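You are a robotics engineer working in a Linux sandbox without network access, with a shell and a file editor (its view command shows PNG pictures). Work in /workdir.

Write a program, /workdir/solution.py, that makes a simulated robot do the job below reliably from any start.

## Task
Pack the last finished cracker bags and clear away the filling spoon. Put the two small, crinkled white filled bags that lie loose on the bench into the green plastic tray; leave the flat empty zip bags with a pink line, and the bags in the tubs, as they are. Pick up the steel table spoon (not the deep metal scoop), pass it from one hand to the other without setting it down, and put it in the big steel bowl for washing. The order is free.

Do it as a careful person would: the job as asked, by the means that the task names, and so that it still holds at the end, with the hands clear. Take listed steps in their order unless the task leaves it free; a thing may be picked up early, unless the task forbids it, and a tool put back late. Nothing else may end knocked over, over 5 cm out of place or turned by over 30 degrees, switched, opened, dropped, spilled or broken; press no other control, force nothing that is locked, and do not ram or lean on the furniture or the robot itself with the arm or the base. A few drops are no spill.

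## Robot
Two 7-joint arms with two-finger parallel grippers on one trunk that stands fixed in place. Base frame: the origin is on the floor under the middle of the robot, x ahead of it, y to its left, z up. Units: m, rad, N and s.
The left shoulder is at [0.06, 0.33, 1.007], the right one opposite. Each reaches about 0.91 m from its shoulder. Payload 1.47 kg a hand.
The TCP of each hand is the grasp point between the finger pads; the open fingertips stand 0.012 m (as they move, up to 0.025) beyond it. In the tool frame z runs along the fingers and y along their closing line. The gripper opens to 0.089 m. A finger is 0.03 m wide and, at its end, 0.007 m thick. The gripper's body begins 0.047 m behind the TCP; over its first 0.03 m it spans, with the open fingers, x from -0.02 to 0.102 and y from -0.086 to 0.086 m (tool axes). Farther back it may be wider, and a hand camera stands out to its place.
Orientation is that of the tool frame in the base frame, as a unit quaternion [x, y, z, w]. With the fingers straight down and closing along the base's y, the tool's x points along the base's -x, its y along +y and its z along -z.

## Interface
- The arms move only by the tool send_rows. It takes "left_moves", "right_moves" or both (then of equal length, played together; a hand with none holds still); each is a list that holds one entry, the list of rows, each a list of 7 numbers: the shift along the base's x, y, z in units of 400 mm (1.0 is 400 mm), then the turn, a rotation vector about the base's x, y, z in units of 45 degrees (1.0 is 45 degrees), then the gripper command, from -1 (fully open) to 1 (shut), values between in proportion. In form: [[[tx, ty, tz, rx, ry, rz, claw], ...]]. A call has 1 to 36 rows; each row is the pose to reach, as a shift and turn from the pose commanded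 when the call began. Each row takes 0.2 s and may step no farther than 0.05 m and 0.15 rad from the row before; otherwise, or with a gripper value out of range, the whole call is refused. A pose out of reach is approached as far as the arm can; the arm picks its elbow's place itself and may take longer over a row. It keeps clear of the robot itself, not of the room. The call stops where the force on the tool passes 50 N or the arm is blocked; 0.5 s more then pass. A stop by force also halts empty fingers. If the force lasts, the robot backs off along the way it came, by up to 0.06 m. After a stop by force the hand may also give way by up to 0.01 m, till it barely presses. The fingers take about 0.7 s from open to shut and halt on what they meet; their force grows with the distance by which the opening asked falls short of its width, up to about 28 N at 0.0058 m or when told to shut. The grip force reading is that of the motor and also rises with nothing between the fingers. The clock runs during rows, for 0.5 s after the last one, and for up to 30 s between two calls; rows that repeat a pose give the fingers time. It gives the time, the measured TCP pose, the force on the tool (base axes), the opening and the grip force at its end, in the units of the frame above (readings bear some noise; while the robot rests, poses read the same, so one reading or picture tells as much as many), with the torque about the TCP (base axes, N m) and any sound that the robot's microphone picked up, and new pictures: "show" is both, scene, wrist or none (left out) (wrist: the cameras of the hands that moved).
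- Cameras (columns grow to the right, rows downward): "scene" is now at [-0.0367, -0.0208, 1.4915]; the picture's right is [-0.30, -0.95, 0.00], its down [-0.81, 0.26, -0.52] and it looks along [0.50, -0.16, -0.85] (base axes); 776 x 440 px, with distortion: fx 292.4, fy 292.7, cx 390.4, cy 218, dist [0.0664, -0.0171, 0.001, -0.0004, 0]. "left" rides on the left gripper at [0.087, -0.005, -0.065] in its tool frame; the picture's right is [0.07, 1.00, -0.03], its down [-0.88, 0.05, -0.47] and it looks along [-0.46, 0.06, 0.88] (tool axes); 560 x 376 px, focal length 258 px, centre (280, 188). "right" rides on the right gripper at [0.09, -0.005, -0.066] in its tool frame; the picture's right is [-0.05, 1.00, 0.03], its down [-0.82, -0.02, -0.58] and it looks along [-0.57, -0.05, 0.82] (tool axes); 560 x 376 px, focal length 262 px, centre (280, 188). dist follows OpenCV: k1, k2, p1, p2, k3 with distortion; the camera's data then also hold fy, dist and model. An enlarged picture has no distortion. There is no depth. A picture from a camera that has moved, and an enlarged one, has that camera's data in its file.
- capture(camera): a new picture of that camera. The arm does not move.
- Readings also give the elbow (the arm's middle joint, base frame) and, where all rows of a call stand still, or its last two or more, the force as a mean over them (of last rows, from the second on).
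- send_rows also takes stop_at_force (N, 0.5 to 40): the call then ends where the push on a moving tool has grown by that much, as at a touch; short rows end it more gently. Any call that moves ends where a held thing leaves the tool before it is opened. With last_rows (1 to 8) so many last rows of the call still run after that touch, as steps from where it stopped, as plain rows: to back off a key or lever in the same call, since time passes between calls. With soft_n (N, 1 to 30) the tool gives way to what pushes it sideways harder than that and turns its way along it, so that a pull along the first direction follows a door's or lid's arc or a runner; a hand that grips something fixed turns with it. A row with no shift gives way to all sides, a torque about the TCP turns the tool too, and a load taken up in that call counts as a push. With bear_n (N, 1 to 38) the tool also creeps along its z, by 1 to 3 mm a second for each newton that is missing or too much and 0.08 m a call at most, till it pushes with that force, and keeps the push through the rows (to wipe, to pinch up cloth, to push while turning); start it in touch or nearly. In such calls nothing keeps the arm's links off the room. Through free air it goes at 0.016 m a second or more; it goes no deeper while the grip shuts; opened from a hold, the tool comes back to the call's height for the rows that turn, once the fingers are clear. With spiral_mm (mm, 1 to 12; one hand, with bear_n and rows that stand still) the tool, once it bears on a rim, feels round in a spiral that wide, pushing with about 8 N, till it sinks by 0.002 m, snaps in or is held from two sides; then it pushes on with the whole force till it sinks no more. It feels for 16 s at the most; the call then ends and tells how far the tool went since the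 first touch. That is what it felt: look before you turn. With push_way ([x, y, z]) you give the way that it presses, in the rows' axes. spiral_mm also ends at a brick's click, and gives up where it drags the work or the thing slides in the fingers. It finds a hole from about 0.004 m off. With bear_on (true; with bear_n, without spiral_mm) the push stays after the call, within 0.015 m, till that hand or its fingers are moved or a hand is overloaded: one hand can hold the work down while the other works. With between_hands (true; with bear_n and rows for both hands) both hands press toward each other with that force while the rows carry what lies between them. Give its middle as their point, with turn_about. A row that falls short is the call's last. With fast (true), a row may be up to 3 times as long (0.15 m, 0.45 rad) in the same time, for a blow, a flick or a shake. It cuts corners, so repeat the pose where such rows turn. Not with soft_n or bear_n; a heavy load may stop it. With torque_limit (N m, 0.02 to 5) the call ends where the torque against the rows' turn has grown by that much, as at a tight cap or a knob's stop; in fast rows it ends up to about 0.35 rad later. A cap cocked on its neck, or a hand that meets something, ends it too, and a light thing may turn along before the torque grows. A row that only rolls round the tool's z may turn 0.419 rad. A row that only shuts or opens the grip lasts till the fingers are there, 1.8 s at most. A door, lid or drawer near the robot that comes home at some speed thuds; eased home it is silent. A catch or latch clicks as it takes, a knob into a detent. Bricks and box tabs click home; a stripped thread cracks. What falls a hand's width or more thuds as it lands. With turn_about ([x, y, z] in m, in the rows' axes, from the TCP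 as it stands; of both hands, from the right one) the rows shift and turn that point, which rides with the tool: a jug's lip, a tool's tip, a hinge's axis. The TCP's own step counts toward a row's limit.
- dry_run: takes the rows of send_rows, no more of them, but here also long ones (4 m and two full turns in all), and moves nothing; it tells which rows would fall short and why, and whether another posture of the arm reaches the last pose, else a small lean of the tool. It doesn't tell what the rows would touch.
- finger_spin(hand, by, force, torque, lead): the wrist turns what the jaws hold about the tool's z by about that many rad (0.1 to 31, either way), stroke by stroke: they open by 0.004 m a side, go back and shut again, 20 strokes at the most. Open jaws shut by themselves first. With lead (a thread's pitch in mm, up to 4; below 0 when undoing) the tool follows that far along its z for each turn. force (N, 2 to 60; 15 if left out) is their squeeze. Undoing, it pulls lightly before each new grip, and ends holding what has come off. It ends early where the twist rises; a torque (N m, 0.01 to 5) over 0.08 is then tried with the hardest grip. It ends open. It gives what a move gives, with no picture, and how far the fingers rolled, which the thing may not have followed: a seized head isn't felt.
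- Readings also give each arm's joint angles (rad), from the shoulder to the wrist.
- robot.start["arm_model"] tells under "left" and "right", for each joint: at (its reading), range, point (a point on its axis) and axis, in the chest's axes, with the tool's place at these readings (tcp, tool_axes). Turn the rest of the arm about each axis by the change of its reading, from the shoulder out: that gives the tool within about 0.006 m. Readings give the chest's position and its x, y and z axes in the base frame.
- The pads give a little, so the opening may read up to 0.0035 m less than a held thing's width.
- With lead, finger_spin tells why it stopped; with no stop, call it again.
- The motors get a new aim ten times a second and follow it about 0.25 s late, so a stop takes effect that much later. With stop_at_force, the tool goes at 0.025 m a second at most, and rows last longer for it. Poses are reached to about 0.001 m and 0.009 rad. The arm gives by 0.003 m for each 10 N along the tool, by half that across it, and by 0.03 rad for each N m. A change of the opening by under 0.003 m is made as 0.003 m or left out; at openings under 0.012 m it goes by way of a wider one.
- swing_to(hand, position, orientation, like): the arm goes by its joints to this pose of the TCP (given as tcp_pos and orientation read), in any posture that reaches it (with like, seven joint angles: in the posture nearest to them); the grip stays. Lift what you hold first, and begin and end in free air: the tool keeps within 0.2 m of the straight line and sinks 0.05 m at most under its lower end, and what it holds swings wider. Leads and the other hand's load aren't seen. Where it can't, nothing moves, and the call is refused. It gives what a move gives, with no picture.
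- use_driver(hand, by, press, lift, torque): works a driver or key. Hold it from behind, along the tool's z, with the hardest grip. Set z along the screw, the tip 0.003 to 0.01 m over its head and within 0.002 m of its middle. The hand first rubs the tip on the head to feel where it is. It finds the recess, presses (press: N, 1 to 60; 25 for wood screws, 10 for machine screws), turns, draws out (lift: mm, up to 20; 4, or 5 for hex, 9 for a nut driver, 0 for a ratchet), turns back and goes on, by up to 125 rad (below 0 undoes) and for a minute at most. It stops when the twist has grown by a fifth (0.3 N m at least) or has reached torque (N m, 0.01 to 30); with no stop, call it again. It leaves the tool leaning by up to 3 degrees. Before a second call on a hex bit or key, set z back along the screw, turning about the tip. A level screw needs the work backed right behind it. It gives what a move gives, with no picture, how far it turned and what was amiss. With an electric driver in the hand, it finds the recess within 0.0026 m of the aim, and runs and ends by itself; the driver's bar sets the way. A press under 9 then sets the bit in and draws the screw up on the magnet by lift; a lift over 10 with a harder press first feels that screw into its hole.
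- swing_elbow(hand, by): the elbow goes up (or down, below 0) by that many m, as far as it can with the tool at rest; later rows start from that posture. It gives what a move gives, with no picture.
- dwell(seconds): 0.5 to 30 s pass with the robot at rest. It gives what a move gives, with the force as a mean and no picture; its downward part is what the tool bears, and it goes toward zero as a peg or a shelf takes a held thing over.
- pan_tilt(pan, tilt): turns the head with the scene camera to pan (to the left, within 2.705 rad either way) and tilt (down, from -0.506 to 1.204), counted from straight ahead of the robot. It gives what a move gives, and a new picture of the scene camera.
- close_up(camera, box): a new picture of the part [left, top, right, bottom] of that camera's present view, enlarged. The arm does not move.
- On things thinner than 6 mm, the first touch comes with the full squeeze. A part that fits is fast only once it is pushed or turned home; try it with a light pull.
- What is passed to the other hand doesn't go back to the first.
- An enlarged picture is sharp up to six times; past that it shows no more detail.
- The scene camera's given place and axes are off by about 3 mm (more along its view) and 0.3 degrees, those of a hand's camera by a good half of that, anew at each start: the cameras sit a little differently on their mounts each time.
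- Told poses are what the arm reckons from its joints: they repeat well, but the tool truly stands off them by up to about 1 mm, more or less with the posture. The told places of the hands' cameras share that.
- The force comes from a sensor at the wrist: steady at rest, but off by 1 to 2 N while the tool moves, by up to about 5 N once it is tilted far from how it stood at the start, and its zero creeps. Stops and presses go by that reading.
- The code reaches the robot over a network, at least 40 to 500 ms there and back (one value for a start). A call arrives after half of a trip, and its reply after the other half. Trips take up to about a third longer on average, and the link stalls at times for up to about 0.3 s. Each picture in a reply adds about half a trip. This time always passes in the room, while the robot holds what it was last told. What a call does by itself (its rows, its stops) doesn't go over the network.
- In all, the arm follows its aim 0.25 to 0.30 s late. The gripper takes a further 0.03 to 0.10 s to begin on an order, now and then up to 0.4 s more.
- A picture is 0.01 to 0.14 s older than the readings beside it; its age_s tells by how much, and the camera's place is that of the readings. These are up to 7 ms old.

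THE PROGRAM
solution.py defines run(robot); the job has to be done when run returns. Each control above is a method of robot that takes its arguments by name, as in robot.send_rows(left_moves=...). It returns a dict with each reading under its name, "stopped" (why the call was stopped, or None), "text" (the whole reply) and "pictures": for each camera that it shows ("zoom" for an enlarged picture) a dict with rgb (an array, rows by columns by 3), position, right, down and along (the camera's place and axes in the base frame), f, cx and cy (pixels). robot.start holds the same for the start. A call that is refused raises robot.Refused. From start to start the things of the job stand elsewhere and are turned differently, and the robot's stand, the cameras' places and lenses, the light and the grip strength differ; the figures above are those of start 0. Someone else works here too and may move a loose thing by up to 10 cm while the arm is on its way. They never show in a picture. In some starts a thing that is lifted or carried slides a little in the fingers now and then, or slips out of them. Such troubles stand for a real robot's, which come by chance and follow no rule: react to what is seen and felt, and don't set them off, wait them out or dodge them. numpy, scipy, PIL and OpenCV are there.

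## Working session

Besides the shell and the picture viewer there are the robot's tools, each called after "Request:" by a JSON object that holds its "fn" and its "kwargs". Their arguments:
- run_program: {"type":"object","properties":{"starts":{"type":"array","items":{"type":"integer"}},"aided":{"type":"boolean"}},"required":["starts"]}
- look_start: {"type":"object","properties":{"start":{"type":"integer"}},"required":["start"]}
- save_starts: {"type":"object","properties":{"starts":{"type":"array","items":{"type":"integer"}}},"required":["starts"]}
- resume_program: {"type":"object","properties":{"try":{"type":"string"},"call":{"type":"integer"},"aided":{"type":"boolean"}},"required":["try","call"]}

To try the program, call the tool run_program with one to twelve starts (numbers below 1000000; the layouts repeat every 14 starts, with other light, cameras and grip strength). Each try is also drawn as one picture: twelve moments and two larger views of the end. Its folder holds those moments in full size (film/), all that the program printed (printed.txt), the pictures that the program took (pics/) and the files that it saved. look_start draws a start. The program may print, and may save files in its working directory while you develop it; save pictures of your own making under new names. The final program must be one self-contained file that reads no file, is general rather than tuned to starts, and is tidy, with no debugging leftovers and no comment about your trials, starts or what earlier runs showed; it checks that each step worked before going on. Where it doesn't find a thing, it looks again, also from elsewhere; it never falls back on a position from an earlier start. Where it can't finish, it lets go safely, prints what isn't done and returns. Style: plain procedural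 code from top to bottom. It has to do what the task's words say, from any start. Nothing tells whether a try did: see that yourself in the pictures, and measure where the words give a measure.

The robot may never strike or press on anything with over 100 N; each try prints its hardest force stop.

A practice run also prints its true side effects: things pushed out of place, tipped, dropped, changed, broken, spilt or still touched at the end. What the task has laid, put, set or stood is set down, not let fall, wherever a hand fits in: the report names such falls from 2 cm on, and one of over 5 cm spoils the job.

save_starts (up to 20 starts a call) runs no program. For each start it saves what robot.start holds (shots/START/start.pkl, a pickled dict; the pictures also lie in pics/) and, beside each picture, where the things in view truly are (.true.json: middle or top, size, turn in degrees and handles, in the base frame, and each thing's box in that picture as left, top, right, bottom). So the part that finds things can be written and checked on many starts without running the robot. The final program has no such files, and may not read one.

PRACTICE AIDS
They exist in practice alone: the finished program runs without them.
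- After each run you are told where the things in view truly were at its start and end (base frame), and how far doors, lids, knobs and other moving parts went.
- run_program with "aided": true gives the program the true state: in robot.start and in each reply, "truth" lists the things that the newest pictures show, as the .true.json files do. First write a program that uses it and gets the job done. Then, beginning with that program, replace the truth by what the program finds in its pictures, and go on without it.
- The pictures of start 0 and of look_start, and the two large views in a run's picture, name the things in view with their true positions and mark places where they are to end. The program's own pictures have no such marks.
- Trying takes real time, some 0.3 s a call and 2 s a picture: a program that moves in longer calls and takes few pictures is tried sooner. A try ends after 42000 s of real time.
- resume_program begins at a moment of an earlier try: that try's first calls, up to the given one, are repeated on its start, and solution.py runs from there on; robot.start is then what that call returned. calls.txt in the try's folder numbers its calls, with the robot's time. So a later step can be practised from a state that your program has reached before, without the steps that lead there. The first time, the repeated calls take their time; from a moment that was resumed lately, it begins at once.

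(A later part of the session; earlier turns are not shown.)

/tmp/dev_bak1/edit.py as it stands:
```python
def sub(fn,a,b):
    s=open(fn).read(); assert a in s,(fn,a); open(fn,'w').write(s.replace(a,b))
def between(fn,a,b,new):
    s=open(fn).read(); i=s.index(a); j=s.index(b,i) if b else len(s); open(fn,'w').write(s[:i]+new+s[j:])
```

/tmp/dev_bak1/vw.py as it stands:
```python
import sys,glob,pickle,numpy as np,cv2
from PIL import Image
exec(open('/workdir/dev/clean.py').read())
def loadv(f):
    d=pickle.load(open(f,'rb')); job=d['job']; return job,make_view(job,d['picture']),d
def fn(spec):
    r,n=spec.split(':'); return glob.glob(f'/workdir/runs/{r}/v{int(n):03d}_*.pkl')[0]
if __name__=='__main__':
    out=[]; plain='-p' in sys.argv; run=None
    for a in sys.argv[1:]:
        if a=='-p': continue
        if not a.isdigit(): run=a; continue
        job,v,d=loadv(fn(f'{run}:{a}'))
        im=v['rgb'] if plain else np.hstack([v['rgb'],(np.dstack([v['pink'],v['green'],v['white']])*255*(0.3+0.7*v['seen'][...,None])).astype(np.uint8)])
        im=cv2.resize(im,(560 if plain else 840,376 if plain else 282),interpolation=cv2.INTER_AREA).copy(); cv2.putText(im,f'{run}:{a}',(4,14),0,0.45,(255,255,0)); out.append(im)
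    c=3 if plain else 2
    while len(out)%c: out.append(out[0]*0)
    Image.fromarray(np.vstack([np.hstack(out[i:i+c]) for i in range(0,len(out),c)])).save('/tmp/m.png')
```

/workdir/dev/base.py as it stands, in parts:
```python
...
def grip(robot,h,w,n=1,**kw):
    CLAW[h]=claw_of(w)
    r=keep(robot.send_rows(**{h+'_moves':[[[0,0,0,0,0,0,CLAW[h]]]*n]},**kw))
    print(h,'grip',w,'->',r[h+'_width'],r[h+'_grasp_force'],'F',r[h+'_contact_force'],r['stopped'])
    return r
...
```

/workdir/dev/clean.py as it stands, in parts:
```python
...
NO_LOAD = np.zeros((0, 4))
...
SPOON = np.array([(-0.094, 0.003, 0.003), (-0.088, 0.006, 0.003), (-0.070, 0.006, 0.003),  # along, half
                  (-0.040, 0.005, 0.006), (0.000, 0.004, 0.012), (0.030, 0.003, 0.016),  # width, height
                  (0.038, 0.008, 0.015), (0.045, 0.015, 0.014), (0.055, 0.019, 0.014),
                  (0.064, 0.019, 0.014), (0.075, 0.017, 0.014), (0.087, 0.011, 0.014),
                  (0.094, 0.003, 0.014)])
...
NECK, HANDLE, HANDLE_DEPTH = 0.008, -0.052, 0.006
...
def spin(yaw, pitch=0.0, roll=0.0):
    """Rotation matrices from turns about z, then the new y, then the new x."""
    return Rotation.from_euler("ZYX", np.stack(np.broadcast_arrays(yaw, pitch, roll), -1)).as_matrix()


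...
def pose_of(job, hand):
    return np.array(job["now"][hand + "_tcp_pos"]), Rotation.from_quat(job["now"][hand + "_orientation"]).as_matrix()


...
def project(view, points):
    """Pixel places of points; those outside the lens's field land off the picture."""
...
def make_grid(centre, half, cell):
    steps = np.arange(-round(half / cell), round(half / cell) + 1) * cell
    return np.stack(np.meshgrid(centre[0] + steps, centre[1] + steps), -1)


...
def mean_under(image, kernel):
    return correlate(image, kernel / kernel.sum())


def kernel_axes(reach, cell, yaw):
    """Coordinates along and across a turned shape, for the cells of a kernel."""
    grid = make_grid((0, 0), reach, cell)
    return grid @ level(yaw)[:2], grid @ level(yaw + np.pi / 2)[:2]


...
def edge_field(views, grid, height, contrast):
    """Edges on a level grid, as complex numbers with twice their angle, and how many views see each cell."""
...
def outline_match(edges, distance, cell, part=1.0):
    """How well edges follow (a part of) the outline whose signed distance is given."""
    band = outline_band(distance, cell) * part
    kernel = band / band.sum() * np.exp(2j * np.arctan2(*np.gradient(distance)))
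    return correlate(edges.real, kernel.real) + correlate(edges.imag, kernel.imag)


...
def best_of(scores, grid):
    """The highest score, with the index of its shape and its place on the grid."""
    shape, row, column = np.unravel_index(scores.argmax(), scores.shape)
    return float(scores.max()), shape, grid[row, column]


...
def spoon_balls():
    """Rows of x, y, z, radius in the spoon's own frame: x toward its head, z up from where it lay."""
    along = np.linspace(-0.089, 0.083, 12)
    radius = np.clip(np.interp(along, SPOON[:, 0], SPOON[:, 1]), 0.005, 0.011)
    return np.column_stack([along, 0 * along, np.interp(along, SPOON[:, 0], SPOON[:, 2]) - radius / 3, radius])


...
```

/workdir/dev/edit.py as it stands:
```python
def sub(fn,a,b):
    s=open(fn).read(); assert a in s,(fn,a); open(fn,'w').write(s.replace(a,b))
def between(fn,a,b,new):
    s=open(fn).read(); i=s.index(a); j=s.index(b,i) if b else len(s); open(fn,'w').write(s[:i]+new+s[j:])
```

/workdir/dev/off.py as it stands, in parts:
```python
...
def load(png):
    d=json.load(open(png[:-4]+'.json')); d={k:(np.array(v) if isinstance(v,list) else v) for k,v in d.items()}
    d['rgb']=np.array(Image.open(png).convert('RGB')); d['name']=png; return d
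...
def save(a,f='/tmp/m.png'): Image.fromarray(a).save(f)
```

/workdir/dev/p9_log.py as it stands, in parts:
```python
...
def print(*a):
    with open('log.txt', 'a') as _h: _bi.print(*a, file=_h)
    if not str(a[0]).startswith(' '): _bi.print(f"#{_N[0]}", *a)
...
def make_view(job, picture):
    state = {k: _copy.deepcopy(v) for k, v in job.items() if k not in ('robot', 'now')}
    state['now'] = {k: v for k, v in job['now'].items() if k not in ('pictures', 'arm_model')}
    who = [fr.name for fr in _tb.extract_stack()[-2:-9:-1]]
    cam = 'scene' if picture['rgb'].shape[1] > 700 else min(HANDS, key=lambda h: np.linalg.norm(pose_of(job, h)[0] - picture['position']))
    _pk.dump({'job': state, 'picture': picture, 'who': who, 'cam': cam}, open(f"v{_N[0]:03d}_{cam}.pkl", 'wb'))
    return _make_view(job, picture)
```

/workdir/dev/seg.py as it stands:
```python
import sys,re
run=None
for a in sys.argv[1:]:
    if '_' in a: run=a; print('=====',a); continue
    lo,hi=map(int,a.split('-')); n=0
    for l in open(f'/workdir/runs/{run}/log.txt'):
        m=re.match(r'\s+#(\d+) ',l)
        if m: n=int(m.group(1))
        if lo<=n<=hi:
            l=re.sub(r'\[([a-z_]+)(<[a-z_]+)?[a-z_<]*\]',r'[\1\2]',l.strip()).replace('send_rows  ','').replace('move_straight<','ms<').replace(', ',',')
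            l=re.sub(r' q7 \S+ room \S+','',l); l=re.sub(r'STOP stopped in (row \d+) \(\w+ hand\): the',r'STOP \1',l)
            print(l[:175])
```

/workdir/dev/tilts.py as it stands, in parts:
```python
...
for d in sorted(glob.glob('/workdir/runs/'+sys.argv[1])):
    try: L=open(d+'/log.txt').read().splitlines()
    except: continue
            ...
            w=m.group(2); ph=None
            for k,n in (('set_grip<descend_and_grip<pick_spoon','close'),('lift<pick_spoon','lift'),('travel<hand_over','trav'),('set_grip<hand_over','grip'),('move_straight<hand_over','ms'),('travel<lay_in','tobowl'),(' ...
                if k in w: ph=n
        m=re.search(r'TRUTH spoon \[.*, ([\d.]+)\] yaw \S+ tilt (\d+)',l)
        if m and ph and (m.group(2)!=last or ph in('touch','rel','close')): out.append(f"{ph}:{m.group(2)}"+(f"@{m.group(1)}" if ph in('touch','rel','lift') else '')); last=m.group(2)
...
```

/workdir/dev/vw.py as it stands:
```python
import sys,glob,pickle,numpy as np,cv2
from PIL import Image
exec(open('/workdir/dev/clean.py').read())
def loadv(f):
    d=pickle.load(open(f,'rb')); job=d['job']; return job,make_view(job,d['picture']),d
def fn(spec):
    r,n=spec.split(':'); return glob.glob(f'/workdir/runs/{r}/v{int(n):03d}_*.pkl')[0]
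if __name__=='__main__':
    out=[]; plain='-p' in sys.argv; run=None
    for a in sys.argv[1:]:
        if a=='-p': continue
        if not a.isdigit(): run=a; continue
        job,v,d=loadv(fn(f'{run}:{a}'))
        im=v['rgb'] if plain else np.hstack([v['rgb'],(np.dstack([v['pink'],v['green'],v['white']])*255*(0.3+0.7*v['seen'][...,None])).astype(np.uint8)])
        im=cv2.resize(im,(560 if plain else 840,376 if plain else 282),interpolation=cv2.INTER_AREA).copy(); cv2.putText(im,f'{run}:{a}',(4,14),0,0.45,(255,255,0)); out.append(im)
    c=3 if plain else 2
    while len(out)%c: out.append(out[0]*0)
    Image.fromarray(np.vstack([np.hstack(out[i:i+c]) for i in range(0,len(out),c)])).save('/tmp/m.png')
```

View /tmp/m.png

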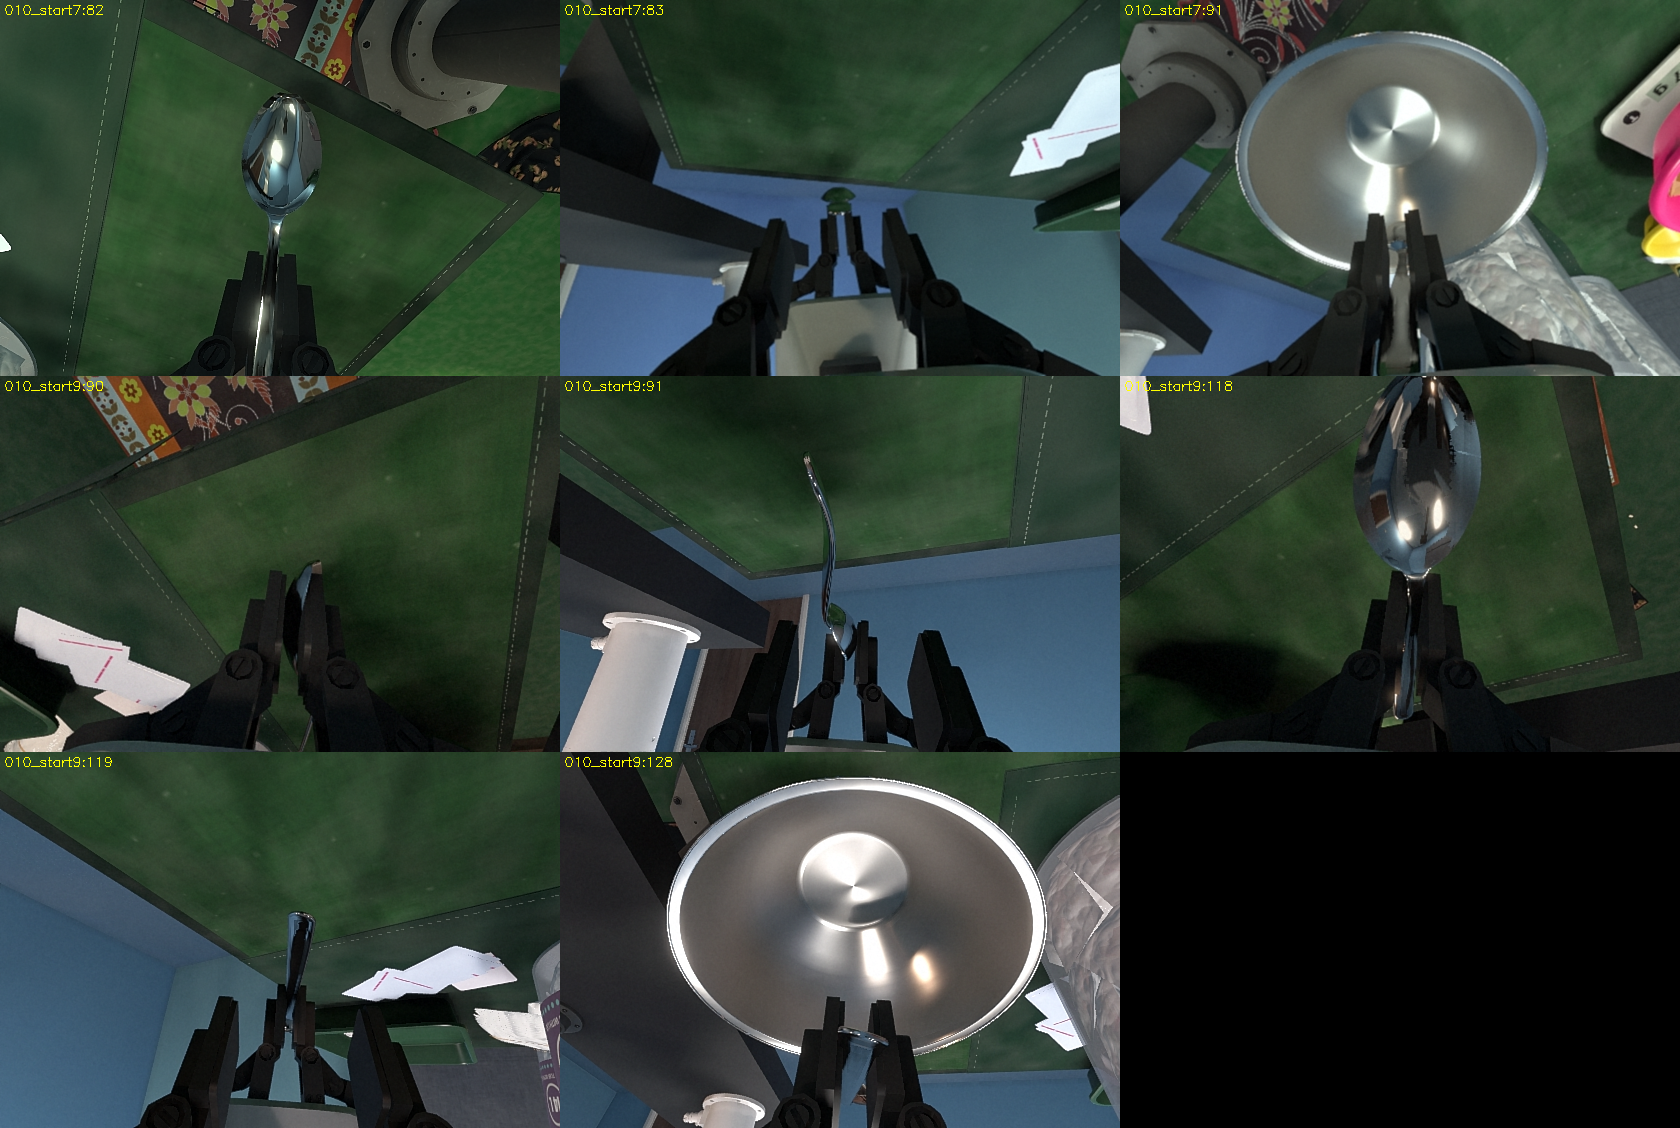

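```bash
cd /workdir/dev && export OMP_NUM_THREADS=1 OPENBLAS_NUM_THREADS=1 && cat > ev_hand.py <<'E'
import sys,re,time
exec(open('vw.py').read().split("if __name__")[0])
def head_distance(along, across):
    return (np.hypot(along / 0.030, across / 0.0195) - 1) * 0.023
def fit(view, position, turn, grip):
    pinch, grid = np.array([NECK, 0, 0.013]), make_grid((0.064, 0), 0.075, 0.0015)
    head, fits = head_distance(*kernel_axes(0.035, 0.0015, 0)), []
    for pitch in np.radians(np.arange(-12, 61, 3)):
        offset, tool = pinch + spin(0, -pitch) @ (grip[0] - pinch), spin(0, -pitch) @ grip[1]
        frame = turn @ tool.T
        local = {**view, **{axis: view[axis] @ frame for axis in ("right", "down", "along")}, "position": (view["position"] - position) @ frame + offset}
        scores = outline_match(edge_field([local], grid, SPOON[-1, 2], 0.04)[0], head, 0.0015)
        score, _, place = best_of(scores[None] * (np.abs(grid[..., 1]) < 0.007), grid)
        a=np.linspace(0,6.28,40); pts=project(local,np.column_stack([place[0]+0.03*np.cos(a),place[1]+0.0195*np.sin(a),0*a+SPOON[-1,2]]))
        fits.append((score, np.degrees(pitch), place-[0.064,0],pts))
    return fits
out=[]
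for f in sorted(glob.glob('/workdir/runs/0*/v*.pkl')):
    d=pickle.load(open(f,'rb'))
    if d['who'][1]!='hand_over' or not len(d['job']['load'][d['cam']]): continue
    job=d['job']; hand=d['cam']; L=job['load'][hand][:,:3]; B=spoon_balls()[:,:3]
    R=Rotation.align_vectors(np.vstack([B-B.mean(0),[0,1,0]]),np.vstack([L-L.mean(0),[0,-1,0]]))[0].as_matrix(); grip=(B[0]-R@L[0],R)
    job['load'][hand]=NO_LOAD; v=make_view(job,d['picture']); t=time.time(); fits=fit(v,*pose_of(job,hand),grip); b=max(fits,key=lambda x:x[0])
    n=int(f.split('/v')[-1][:3]); tr=None
    for l in open(f.rsplit('/',1)[0]+'/log.txt'):
        if f'#{n+1} ' in l: break
        if 'TRUTH spoon' in l: tr=l.split()[-1]
    print(f.split('/')[-2],n,'true tilt',tr,'score %.2f pitch %.0f'%b[:2],b[2].round(4),' '.join('%d'%(x[0]*10) for x in fits),round(time.time()-t,2))
    im=v['rgb'].copy()
    for p in b[3]: cv2.circle(im,(int(p[0]),int(p[1])),1,(255,0,0),-1)
    out.append(im[:280,180:400])
while len(out)%7: out.append(out[0]*0)
Image.fromarray(np.vstack([np.hstack(out[i:i+7]) for i in range(0,len(out),7)])).save('/tmp/m.png')
E
python ev_hand.py; for d in ../runs/0{08,10}*; do echo $(basename $d) $(grep -B400 -m1 set_bench $d/log.txt | grep find_bowl | tail -1 | grep -o "place': [^]]*" | awk '{print $4}') $(grep lowest_fingertip $d/log.txt | awk '{print $3}'); done
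```

```text
008_start1 0.716 0.7157 0.7158 0.716
008_start13 0.712 0.7135 0.7134 0.7126
008_start2 0.716 0.7138 0.7138 0.7136
008_start3 0.732 0.7269 0.7271 0.7271
008_start6 0.716 0.7124 0.7115 0.7115
008_start8 0.724 0.725 0.7248
010_start10 0.732 0.7296 0.7296 0.7296
010_start11 0.732 0.7305 0.7305 0.7302
010_start12 0.72 0.7134 0.7135 0.7136
010_start4 0.728 0.7231 0.7235 0.7234 0.7231 0.7234
010_start5 0.716 0.7157 0.7158 0.7154
010_start7 0.712 0.7118 0.712 0.7118
010_start8 0.724 0.7251 0.7249 0.7251 0.7247
010_start9 0.716 0.7117 0.7112 0.7113 0.7132 0.7109Traceback (most recent call last):
  File "/workdir/dev/ev_hand.py", line 25, in <module>
    for l in open(f.rsplit('/',1)[0]+'/log.txt'):
             ~~~~^^^^^^^^^^^^^^^^^^^^^^^^^^^^^^^
FileNotFoundError: [Errno 2] No such file or directory: '/workdir/runs/007_start0/log.txt'
```

View /tmp/m.png

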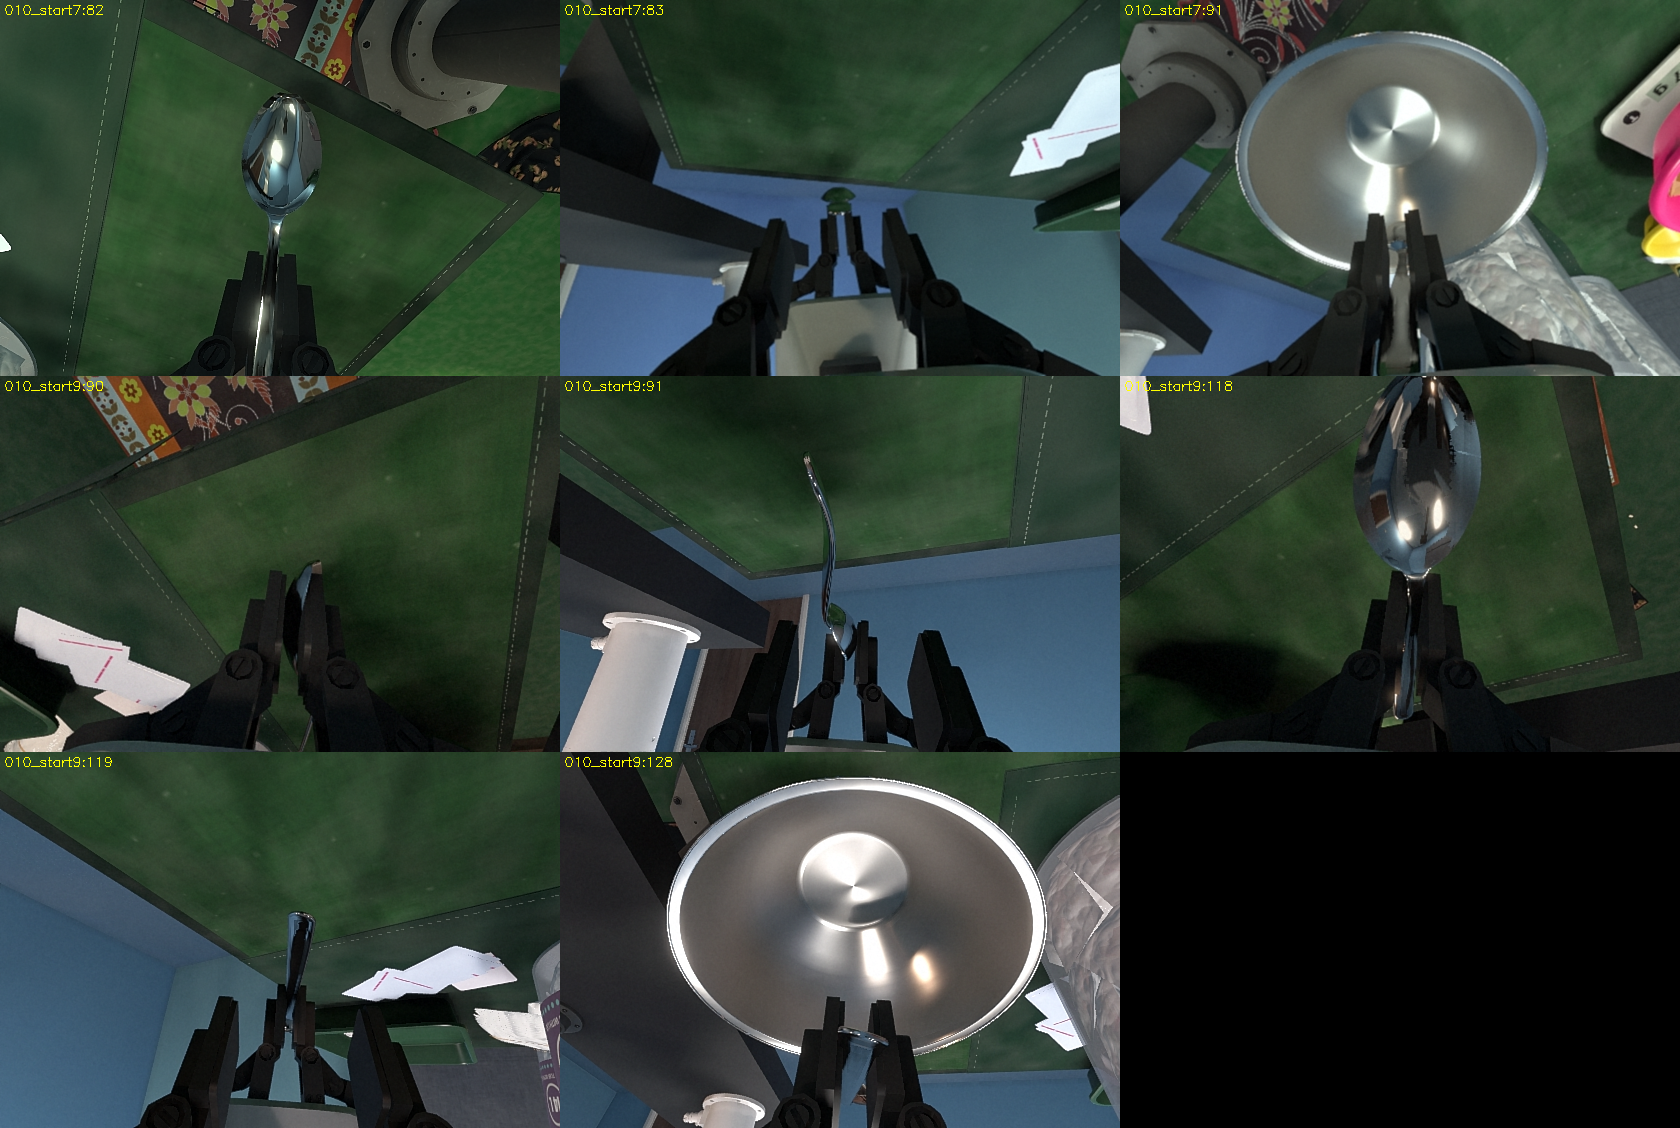

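```bash
cd /workdir/dev && export OMP_NUM_THREADS=1 OPENBLAS_NUM_THREADS=1 && sed -i "s#runs/0\*/v#runs/0[01][08]*/v#" ev_hand.py && rm /tmp/m.png && python ev_hand.py
```

```text
008_start1 70 true tilt 1 score 0.51 pitch 57 [-0.003 -0.006] 2 2 3 4 4 4 3 3 4 3 4 4 4 3 3 3 3 3 3 3 3 4 4 5 4 0.09
008_start13 73 true tilt 10 score 0.62 pitch 0 [-0.0015  0.0015] 3 4 5 5 6 5 5 4 3 3 3 4 4 4 4 4 4 4 4 4 5 4 4 3 4 0.09
008_start2 71 true tilt 7 score 0.56 pitch -3 [0. 0.] 3 4 5 5 5 4 4 3 3 3 4 4 5 4 4 4 3 3 3 4 5 5 4 4 4 0.09
008_start3 77 true tilt 15 score 0.53 pitch 3 [-0.003   0.0045] 2 3 4 5 5 5 5 4 3 4 4 3 3 3 3 3 3 3 3 3 3 3 4 4 4 0.09
008_start6 74 true tilt 1 score 0.60 pitch -6 [0. 0.] 4 5 6 5 4 4 5 5 5 5 5 4 4 3 3 3 3 3 3 4 4 4 4 4 4 0.09
010_start10 77 true tilt 11 score 0.42 pitch 30 [ 0.0075 -0.006 ] 1 1 2 3 3 4 3 3 3 4 4 3 4 4 4 3 3 3 3 3 3 3 3 3 2 0.09
010_start11 74 true tilt 2 score 0.61 pitch 0 [0.0015 0.    ] 2 3 3 5 6 5 5 4 4 4 4 4 4 4 4 4 4 4 3 4 4 4 3 4 3 0.09
010_start12 72 true tilt 13 score 0.56 pitch 0 [-0.0015  0.0015] 4 4 5 5 5 5 4 4 4 4 4 3 3 3 3 3 4 4 3 4 4 3 4 4 3 0.09
010_start4 90 true tilt 11 score 0.57 pitch -3 [0.0015 0.    ] 3 3 4 5 5 5 4 4 4 4 4 4 4 4 3 3 3 3 3 3 4 4 3 4 4 0.09
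010_start4 117 true tilt 5 score 0.57 pitch -3 [ 0.0015 -0.0015] 2 4 5 5 5 5 4 4 4 4 4 4 4 3 3 3 2 2 3 3 4 4 3 4 4 0.09
010_start5 80 true tilt 1 score 0.65 pitch -3 [ 0.0015 -0.003 ] 3 4 6 6 6 5 4 4 5 6 5 5 4 4 4 3 4 4 4 4 5 4 4 4 4 0.09
010_start7 82 true tilt 31 score 0.63 pitch 42 [ 0.006 -0.003] 1 1 1 1 2 2 2 2 2 2 2 2 3 3 4 4 4 5 6 6 4 4 4 4 4 0.09
010_start8 74 true tilt 19 score 0.53 pitch 3 [0.0015 0.    ] 2 3 3 4 5 5 5 4 3 4 4 4 4 4 3 3 3 3 4 3 3 3 3 4 4 0.09
010_start8 103 true tilt 17 score 0.46 pitch 3 [0.0015 0.    ] 2 2 3 3 3 4 4 3 3 3 4 3 3 3 3 3 3 4 4 3 3 3 3 3 3 0.08
010_start9 90 true tilt 75 score 0.19 pitch 54 [ 0.069  -0.0015] 1 1 1 1 1 1 1 1 1 1 1 1 1 1 1 1 1 1 1 1 1 1 1 1 1 0.09
010_start9 118 true tilt 14 score 0.45 pitch 9 [-0.0045  0.0015] 2 2 2 3 3 4 4 4 3 4 4 4 4 4 3 4 3 3 3 3 3 4 3 3 4 0.08
```

```bash
cd /workdir/dev && export OMP_NUM_THREADS=1 OPENBLAS_NUM_THREADS=1 && python - <<'E'
from edit import *
sub('ev_hand.py','''        scores = outline_match(edge_field([local], grid, SPOON[-1, 2], 0.04)[0], head, 0.0015)
''','''        edges = edge_field([local], grid, SPOON[-1, 2], 0.04)[0]
        scores = outline_match(edges, head, 0.0015) + 0.5 * mean_under(np.abs(edges), head < 0) - mean_under(np.abs(edges), np.abs(head - 0.008) < 0.003)
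''')
sub('ev_hand.py','kernel_axes(0.035','kernel_axes(0.045')
E
python ev_hand.py
```

```text
008_start1 70 true tilt 1 score 0.61 pitch -3 [ 0.0015 -0.0015] 3 4 5 6 5 5 4 3 3 3 3 3 2 2 2 3 3 3 3 3 3 4 4 4 4 0.15
008_start13 73 true tilt 10 score 0.76 pitch 0 [-0.0015  0.0015] 4 6 7 7 7 7 6 4 4 3 3 3 3 2 2 2 2 2 2 2 2 2 2 2 2 0.15
008_start2 71 true tilt 7 score 0.78 pitch -3 [0.0015 0.    ] 5 6 7 7 7 6 6 4 4 4 4 4 4 3 3 2 2 2 2 3 3 2 2 3 3 0.15
008_start3 77 true tilt 15 score 0.64 pitch -3 [-0.0015  0.003 ] 4 5 5 6 6 6 6 5 4 4 3 2 2 1 2 2 2 2 2 2 3 3 3 3 3 0.14
008_start6 74 true tilt 1 score 0.86 pitch -6 [0. 0.] 7 8 8 8 7 6 6 6 6 6 6 5 4 2 2 1 1 2 2 3 2 2 2 3 2 0.14
010_start10 77 true tilt 11 score 0.55 pitch 3 [0.     0.0015] 3 3 3 4 5 5 5 4 4 4 4 4 4 4 3 2 2 2 2 2 3 2 2 2 2 0.15
010_start11 74 true tilt 2 score 0.79 pitch 0 [0.0015 0.    ] 4 4 5 7 7 7 7 6 5 4 4 4 4 3 3 3 3 3 3 4 3 3 2 2 2 0.15
010_start12 72 true tilt 13 score 0.72 pitch -3 [0.003 0.   ] 5 6 6 7 7 6 6 5 5 5 4 3 1 1 2 2 2 2 2 2 3 2 3 3 2 0.15
010_start4 90 true tilt 11 score 0.81 pitch -3 [0.0015 0.    ] 5 6 7 8 8 7 6 6 5 5 5 4 4 4 3 2 2 2 2 2 3 2 2 2 3 0.15
010_start4 117 true tilt 5 score 0.84 pitch -3 [ 0.0015 -0.0015] 4 6 7 8 8 7 6 6 6 6 6 6 5 4 3 2 1 2 2 2 3 3 3 3 3 0.15
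010_start5 80 true tilt 1 score 0.87 pitch -3 [ 0.0015 -0.003 ] 5 6 8 8 8 7 7 6 6 6 6 5 5 3 3 2 2 2 3 3 4 3 3 3 3 0.15
010_start7 82 true tilt 31 score 0.77 pitch 42 [ 0.006 -0.003] 1 1 1 1 1 2 2 2 2 3 3 3 4 5 5 6 6 7 7 7 5 5 4 2 2 0.15
010_start8 74 true tilt 19 score 0.68 pitch 0 [0.0015 0.    ] 4 4 5 5 6 6 6 5 4 4 3 3 3 2 2 2 2 2 3 3 3 3 4 4 3 0.15
010_start8 103 true tilt 17 score 0.58 pitch 3 [0.0015 0.    ] 4 4 4 4 5 5 5 4 4 3 3 2 2 2 1 2 2 2 2 2 3 3 3 3 2 0.15
010_start9 90 true tilt 75 score 0.13 pitch 54 [0.0675 0.0015] 0 0 0 0 0 0 0 0 0 0 0 0 0 0 0 0 0 0 0 0 0 1 1 0 0 0.15
010_start9 118 true tilt 14 score 0.67 pitch 9 [-0.003   0.0015] 3 4 4 5 6 6 6 6 6 6 6 5 5 4 4 4 3 2 2 2 3 3 3 3 3 0.15
```

```bash
cd /workdir/dev && cat mock.py && python seg.py 010_start11 84-106 | grep -v "find_\|capture" | cut -c1-150; grep -h "set_grip<descend_and_grip<pick_bag" ../runs/010*/log.txt | grep -o "w0[^F]*" | tr '\n' ' '
```

```text
import sys,time,traceback
from off import start,truth
exec(open('clean.py').read())
def f(x,n=3): return np.round(np.asarray(x,float),n).tolist()
class Mock:
    def __init__(s,st):
        s.start=st; s.now={k:v for k,v in st.items() if k!='pictures'}; s.arms={h:read_arm(st,h) for h in HANDS}; s.rows=0; s.mingap=9; s.job=None
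    def reply(s,**k): return {**s.now,'stopped':None,'pictures':{c:{} for c in ('left','right','scene')},**k}
    def capture(s,camera): return s.reply()
    def pan_tilt(s,pan,tilt): return s.reply()
    class Refused(Exception): pass
    def swing_to(s,hand,position,orientation,like):
        way=np.linspace(s.now[hand+'_joint angles'],like,12); P,R,_,_=forward(s.arms[hand],way)
        if V: print('        swing',f(way[-1]-way[0],1),'stray',f(P[6]-position),f(angle_between(R[6],R[0])))
        s.now[hand+'_joint angles']=np.array(like); return s.reply()
    def dwell(s,seconds): return s.reply()
    def send_rows(s,stop_at_force=None,**k):
        stopped=None
        for h in HANDS:
            if h+'_moves' not in k: continue
            rows=np.array(k[h+'_moves'][0]); assert 1<=len(rows)<=36; s.rows+=len(rows)
            p0=np.array(s.now[h+'_tcp_pos']); R0=Rotation.from_quat(s.now[h+'_orientation']).as_matrix(); q=np.array([s.now[h+'_joint angles']])
            pp,RR=p0,R0; w=(1-rows[-1,6])/2*0.089
            for r in rows:
                p=p0+0.4*r[:3]; R=Rotation.from_rotvec(r[3:6]*np.pi/4).as_matrix()@R0
                assert np.linalg.norm(p-pp)<=0.05 and angle_between(R,RR)<=0.15,(np.linalg.norm(p-pp),angle_between(R,RR))
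                if stop_at_force and p[2]+fingertip(w)*R[2,2]-0.013*abs(R[2,0])<W['bench']: stopped='force'; break
                q,ok=solve(s.arms[h],q,p[None],R[None],6)
                if np.linalg.norm(forward(s.arms[h],q)[0][0]-p)>0.004 or joint_room(s.arms[h],q)[0]<0: print('   !! unreachable',h,f(p),f(q[0],2))
                pp,RR=p,R
                g=clearance(s.job,h,q,into_bowl=True)[0]
                if g<s.mingap: s.mingap=g; s.where=[fr.name for fr in traceback.extract_stack()[-8:-2]]
            s.now[h+'_tcp_pos']=pp; s.now[h+'_orientation']=Rotation.from_matrix(RR).as_quat(); s.now[h+'_joint angles']=q[0]
            s.now[h+'_width']=max(w,0.01); s.now[h+'_grasp_force']=1.0
        return s.reply(stopped=stopped)
W={}
def make_view(job,p): return {'a':1}
def find_bowl(job,*a): return {'place':W['bowl'].copy(),'held by':None}
def find_tray(job,*a): return {'place':W['tray'].copy(),'size':np.array([0.345,0.244]),'yaw':W['trayyaw']}
def find_tubs(job,*a): return [dict(t,place=t['place'].copy()) for t in W['tubs']]
def find_loose(job,name,*a,**k): return W['bags'][:1] if name=='bag' else [W['spoon']]
def new_edges_in_bowl(*a): return 1
_pbt=plan_bowl_trip
def plan_bowl_trip(job,hand):
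    r=_pbt(job,hand); print('  trip to',f(r[1]),'tcp',f(r[0][0][[0,120,400,680,-1]]),'turn',round(np.degrees(angle_between(r[0][1][0],r[0][1][-1]))),'q',f(r[0][2],2)); return r
_touch=touch
def touch(job,hand,way,distance,force):
    if distance==0.09: _touch(job,hand,way,0.03,force); return True
    return _touch(job,hand,way,distance,force)
def bag_in_view(job,hand): return 1.0
def white_in_tray(job,view): return W['white']
_place_bag=place_bag
def place_bag(job,hand):
    _place_bag(job,hand); W['bags'].pop(0); p,R=pose_of(job,hand); c=p+0.02*R[:,2]; c[2]=W['bench']
    a,b=every(np.arange(-0.044,0.045,0.004),np.arange(-0.028,0.029,0.004)); yaw=np.arctan2(R[1,0],R[0,0])
    W['white']=np.vstack([W['white'],c+a[:,None]*level(yaw)+b[:,None]*level(yaw+np.pi/2)])
    print('  bag',hand,'tray local',f(in_tray_frame(job['tray'],c)[:2]),'yaw',round(np.degrees(yaw-job['tray']['yaw'])),'lean',round(np.degrees(np.arccos(min(1,-R[2,2])))))
_hand_over=hand_over
_ph=plan_handover
def plan_handover(job,giver,grip):
    t=time.time(); r=_ph(job,giver,grip); i=r[-1].argmin(); print('  handover',giver,'n',np.isfinite(r[-1]).sum(),'cost',round(r[-1][i],2),'at',f(r[0][0][i]),'h',round(r[0][0][i][2]-job['bench'],3),'lean',round(np.degrees(r[2][i])),'giver z',f(r[0][1][i][:,2],2),'taker z',f(r[1][1][i][:,2],2),f'{time.time()-t:.1f}s'); return r
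_set_grip=set_grip
def set_grip(job,hand,opening):
    if opening==SPOON_RELEASE:
        p,R=pose_of(job,hand); B=p+job['load'][hand][:,:3]@R.T-job['bowl']['place']
        print('  bowl',hand,'tool z',f(R[:,2],2),'spoon centre h',f(B[:,2].mean()),'ends',f(B[0]),f(B[-1]),'gap',f(clearance(job,hand,joints_of(job,hand)[None],opening=opening,into_bowl=True)))
    _set_grip(job,hand,opening)
_travel=travel
def travel(job,hand,positions,turns,cost,purpose,**k):
    try: i=_travel(job,hand,positions,turns,cost,purpose,**k)
    except Failed:
        i=np.argmin(cost); q,ok=posture(job['arms'][hand],positions[i][None],turns[i][None]); print('   FAIL',purpose,np.isfinite(cost).sum(),f(positions[i]),ok,f(q,2),f(clearance(job,hand,q)),'now',f(joints_of(job,hand),2),f(clearance(job,hand,joints_of(job,hand)[None]))); raise
    if V: print('     ',hand,purpose,f(positions[i]),'z',f(turns[i][:,2],1),'q',f(joints_of(job,hand),1),'rank',int((np.asarray(cost)<cost[i]).sum()),'gap',f(clearance(job,hand,joints_of(job,hand)[None])))
    return i
V='-v' in sys.argv
if V: sys.argv.remove('-v')
_nj=new_job
def new_job(robot): robot.job=_nj(robot); return robot.job
if '-l' in sys.argv:
    sys.argv.remove('-l'); _mv=make_view; exec(open('p9_log.py').read()); make_view=_mv
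for s in map(int,sys.argv[1:]):
    st=start(s); T=truth(s); T=T+[t for t in truth(s%14) if t['name']=='spoon']
    tray=[t for t in T if t['name']=='green tray'][0]; b=tray['top'][2]-0.004
    bowl=([t['top'] for t in T if t['name']=='mixing bowl']+[{10:[0.441,0.982,0],13:[0.795,0.297,0]}.get(s%14)])[0]
    yaw=np.radians((tray['yaw']+90)%180-90); tr=np.array(tray['top'][:2]+[b]); F=spin(yaw)
    W.update(bench=b,bowl=np.array(bowl[:2]+[b]),tray=tr,trayyaw=yaw,white=np.zeros((0,3)),
      tubs=[{'place':tr+F@[-0.235,0.305,0],'radius':0.135,'rim':0.245},{'place':tr+F@[0.11,0.315,0],'radius':0.147,'rim':0.265}],
      bags=[{'place':np.array(t['centre'][:2]+[b]),'yaw':np.radians(t['yaw']+90),'score':1} for t in T if t['name']=='fresh cracker bag'],
      spoon=[{'place':np.array(t['centre'][:2]+[b]),'yaw':np.radians(t['yaw']),'score':1} for t in T if t['name']=='spoon'][0])
    m=Mock(st); t0=time.time(); print('start',s)
    try: run(m)
    except Exception: traceback.print_exc()
    print('  rows',m.rows,'min gap',round(m.mingap,3),m.where,f'{time.time()-t0:.1f}s')
===== 010_start11
#84 t=220.1 [travel<look_from_above] L rows 9 p[0.4998,0.774,1.0109] w0.05 g0.0 F[0.2,0.0,0.5] gap 0.082
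#86 t=223.7 [travel<pick_bowl] L rows 11 p[0.4306,0.6916,0.908] w0.05 g0.1 F[0.3,0.1,0.4] gap 0.048
#87 t=229.9 [touch<pick_bowl] L rows 27 p[0.4571,0.7173,0.8372] w0.05 g0.1 F[0.3,0.0,0.2] gap 0.014
#88 t=232.3 [set_grip<pick_bowl] L rows 2 p[0.4566,0.7172,0.8375] w0.0216 g26.7 F[0.6,0.0,0.1] gap 0.000
TRUTH mixing bowl [0.548,0.811,0.747] yaw -52.0 tilt None
TRUTH steel mixing bowl [0.544,0.808,0.805] yaw -52.0 tilt 5
#89 t=234.6 [ms<lift] L rows 3 p[0.4572,0.7176,0.8672] w0.0216 g26.5 F[0.2,0.2,-3.1] gap 0.120
TRUTH mixing bowl [0.548,0.813,0.778] yaw -51.0 tilt None
TRUTH steel mixing bowl [0.545,0.809,0.836] yaw -51.0 tilt 5
#90 t=237.8 [ms<bring_bowl_and_lay_in] L rows 12 p[0.3819,0.8119,0.9381] w0.0216 g26.2 F[0.5,0.0,-3.2] gap 0.198
TRUTH spoon [0.317,-0.514,1.092] yaw 150.0 tilt 35
TRUTH mixing bowl [0.472,0.907,0.848] yaw -51.0 tilt None
TRUTH steel mixing bowl [0.469,0.903,0.906] yaw -51.0 tilt 5
#91 t=246.2 [bring_bowl_and_lay_in<clear_spoon] L rows 36 p[0.3005,0.5345,0.9382] w0.0148 g27.8 F[0.3,0.2,-3.2] gap 0.107
TRUTH spoon [0.317,-0.514,1.091] yaw 150.0 tilt 35
TRUTH mixing bowl [0.374,0.418,0.852] yaw -149.0 tilt None
TRUTH steel mixing bowl [0.373,0.428,0.91] yaw -149.0 tilt 10
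#92 t=249.4 [bring_bowl_and_lay_in<clear_spoon] L rows 8 p[0.3144,0.4267,0.9367] w0.014 g27.7 F[0.3,0.1,-3.1] gap 0.064
TRUTH mixing bowl [0.352,0.284,0.862] yaw -166.0 tilt None
TRUTH steel mixing bowl [0.35,0.299,0.919] yaw -166.0 tilt 14
#93 t=257.5 [travel<lay_in_bowl] R rows 34 p[0.3756,0.2552,1.0647] w0.0115 g27.8 F[-0.3,-0.4,-0.5] gap 0.021
TRUTH spoon [0.352,0.297,1.034] yaw 120.0 tilt 29
TRUTH mixing bowl [0.352,0.284,0.862] yaw -167.0 tilt None
TRUTH steel mixing bowl [0.35,0.299,0.919] yaw -167.0 tilt 14
#94 t=259.2 swing_to  [untwist<travel] right like [1.0,0.7,0.0,0.8,0.1,1.6,2.1] elbow 1.185 -> 1.1921 tcp moved [-0.0004,0.0,0.0004] q [0.8,0.8,0.6,0.
#96 t=262.7 [ms<lay_in_bowl] R rows 11 p[0.377,0.2552,0.9456] w0.0115 g27.9 F[0.4,-1.6,1.0] gap 0.034
TRUTH spoon [0.353,0.297,0.916] yaw 120.0 tilt 28
TRUTH mixing bowl [0.351,0.285,0.861] yaw -167.0 tilt None
TRUTH steel mixing bowl [0.349,0.299,0.918] yaw -167.0 tilt 14
#97 t=266.2 [touch<lay_in_bowl] R rows 31 p[0.3754,0.2562,0.9115] w0.0115 g28.0 F[-0.5,0.4,0.0] gap 0.019 STOP row 14 force on the tool changed by as 
TRUTH spoon [0.349,0.302,0.901] yaw 120.0 tilt 11
TRUTH mixing bowl [0.351,0.285,0.859] yaw -167.0 tilt None
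TRUTH steel mixing bowl [0.35,0.299,0.916] yaw -167.0 tilt 14
#98 t=267.6 [set_grip<lay_in_bowl] R rows 2 p[0.3764,0.2553,0.9118] w0.0301 g0.1 F[-0.3,-0.3,-0.1] gap 0.020
TRUTH spoon [0.349,0.302,0.9] yaw 120.0 tilt 12
#99 t=271.0 [ms<lay_in_bowl] R rows 13 p[0.3751,0.2555,1.0655] w0.0301 g0.2 F[-0.3,-0.3,-0.4] gap 0.102
TRUTH spoon [0.35,0.302,0.9] yaw 120.0 tilt 12
TRUTH spoon [0.35,0.302,0.901] yaw 120.0 tilt 12
new_edges_in_bowl (0.0s): 0.00112
#101 t=277.0 [travel<park] R rows 23 p[0.3546,-0.5376,1.1265] w0.0301 g0.0 F[-0.3,-0.1,-0.6] gap 0.128
TRUTH spoon [0.35,0.303,0.899] yaw 120.0 tilt 11
TRUTH mixing bowl [0.351,0.286,0.858] yaw -167.0 tilt None
TRUTH steel mixing bowl [0.35,0.299,0.915] yaw -167.0 tilt 13
#102 t=279.3 swing_to  [untwist<travel] right like [-0.6,-0.4,-0.0,2.0,0.0,1.6,0.4] elbow 1.267 -> 1.299 tcp moved [-0.0001,-0.0004,-0.0005] q [0.5,-0
TRUTH spoon [0.351,0.303,0.9] yaw 120.0 tilt 11
#103 t=288.1 [bring_bowl_and_lay_in<clear_spoon] L rows 36 p[0.3353,0.7898,0.9388] w0.014 g28.0 F[0.4,-0.1,-3.7] gap 0.204
TRUTH spoon [0.449,0.841,0.889] yaw -145.0 tilt 9
TRUTH mixing bowl [0.461,0.844,0.846] yaw -70.0 tilt None
TRUTH steel mixing bowl [0.455,0.84,0.904] yaw -70.0 tilt 7
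#104 t=290.6 [bring_bowl_and_lay_in<clear_spoon] L rows 8 p[0.3832,0.8111,0.9373] w0.014 g28.0 F[0.4,0.2,-3.8] gap 0.200
TRUTH spoon [0.473,0.907,0.9] yaw -120.0 tilt 12
TRUTH mixing bowl [0.487,0.917,0.859] yaw -46.0 tilt None
TRUTH steel mixing bowl [0.476,0.908,0.916] yaw -46.0 tilt 14
#105 t=293.8 [ms<bring_bowl_and_lay_in] L rows 12 p[0.455,0.7182,0.8674] w0.014 g27.9 F[0.3,0.2,-3.6] gap 0.122
TRUTH spoon [0.546,0.814,0.831] yaw -121.0 tilt 12
TRUTH mixing bowl [0.56,0.823,0.79] yaw -47.0 tilt None
TRUTH steel mixing bowl [0.549,0.814,0.847] yaw -47.0 tilt 14
#106 t=296.8 [touch<bring_bowl_and_lay_in] L rows 11 p[0.4559,0.7182,0.8358] w0.014 g28.0 F[0.5,0.1,-3.6] gap 0.097
TRUTH spoon [0.546,0.814,0.799] yaw -121.0 tilt 13
TRUTH mixing bowl [0.561,0.823,0.758] yaw -47.0 tilt None
TRUTH steel mixing bowl [0.55,0.814,0.815] yaw -47.0 tilt 14
w0.0397 g0.6  w0.04 g0.5  w0.04 g0.8  w0.04 g0.9  w0.0376 g1.0  w0.0399 g0.4  w0.0396 g0.7  w0.0399 g1.0  w0.04 g0.8  w0.0376 g1.0  w0.0396 g0.2  w0.04 g0.8  w0.0405 g1.0  w0.0396 g0.4  w0.0379 g1.2  w0.04 g0.6  w0.0388 g0.0  
```

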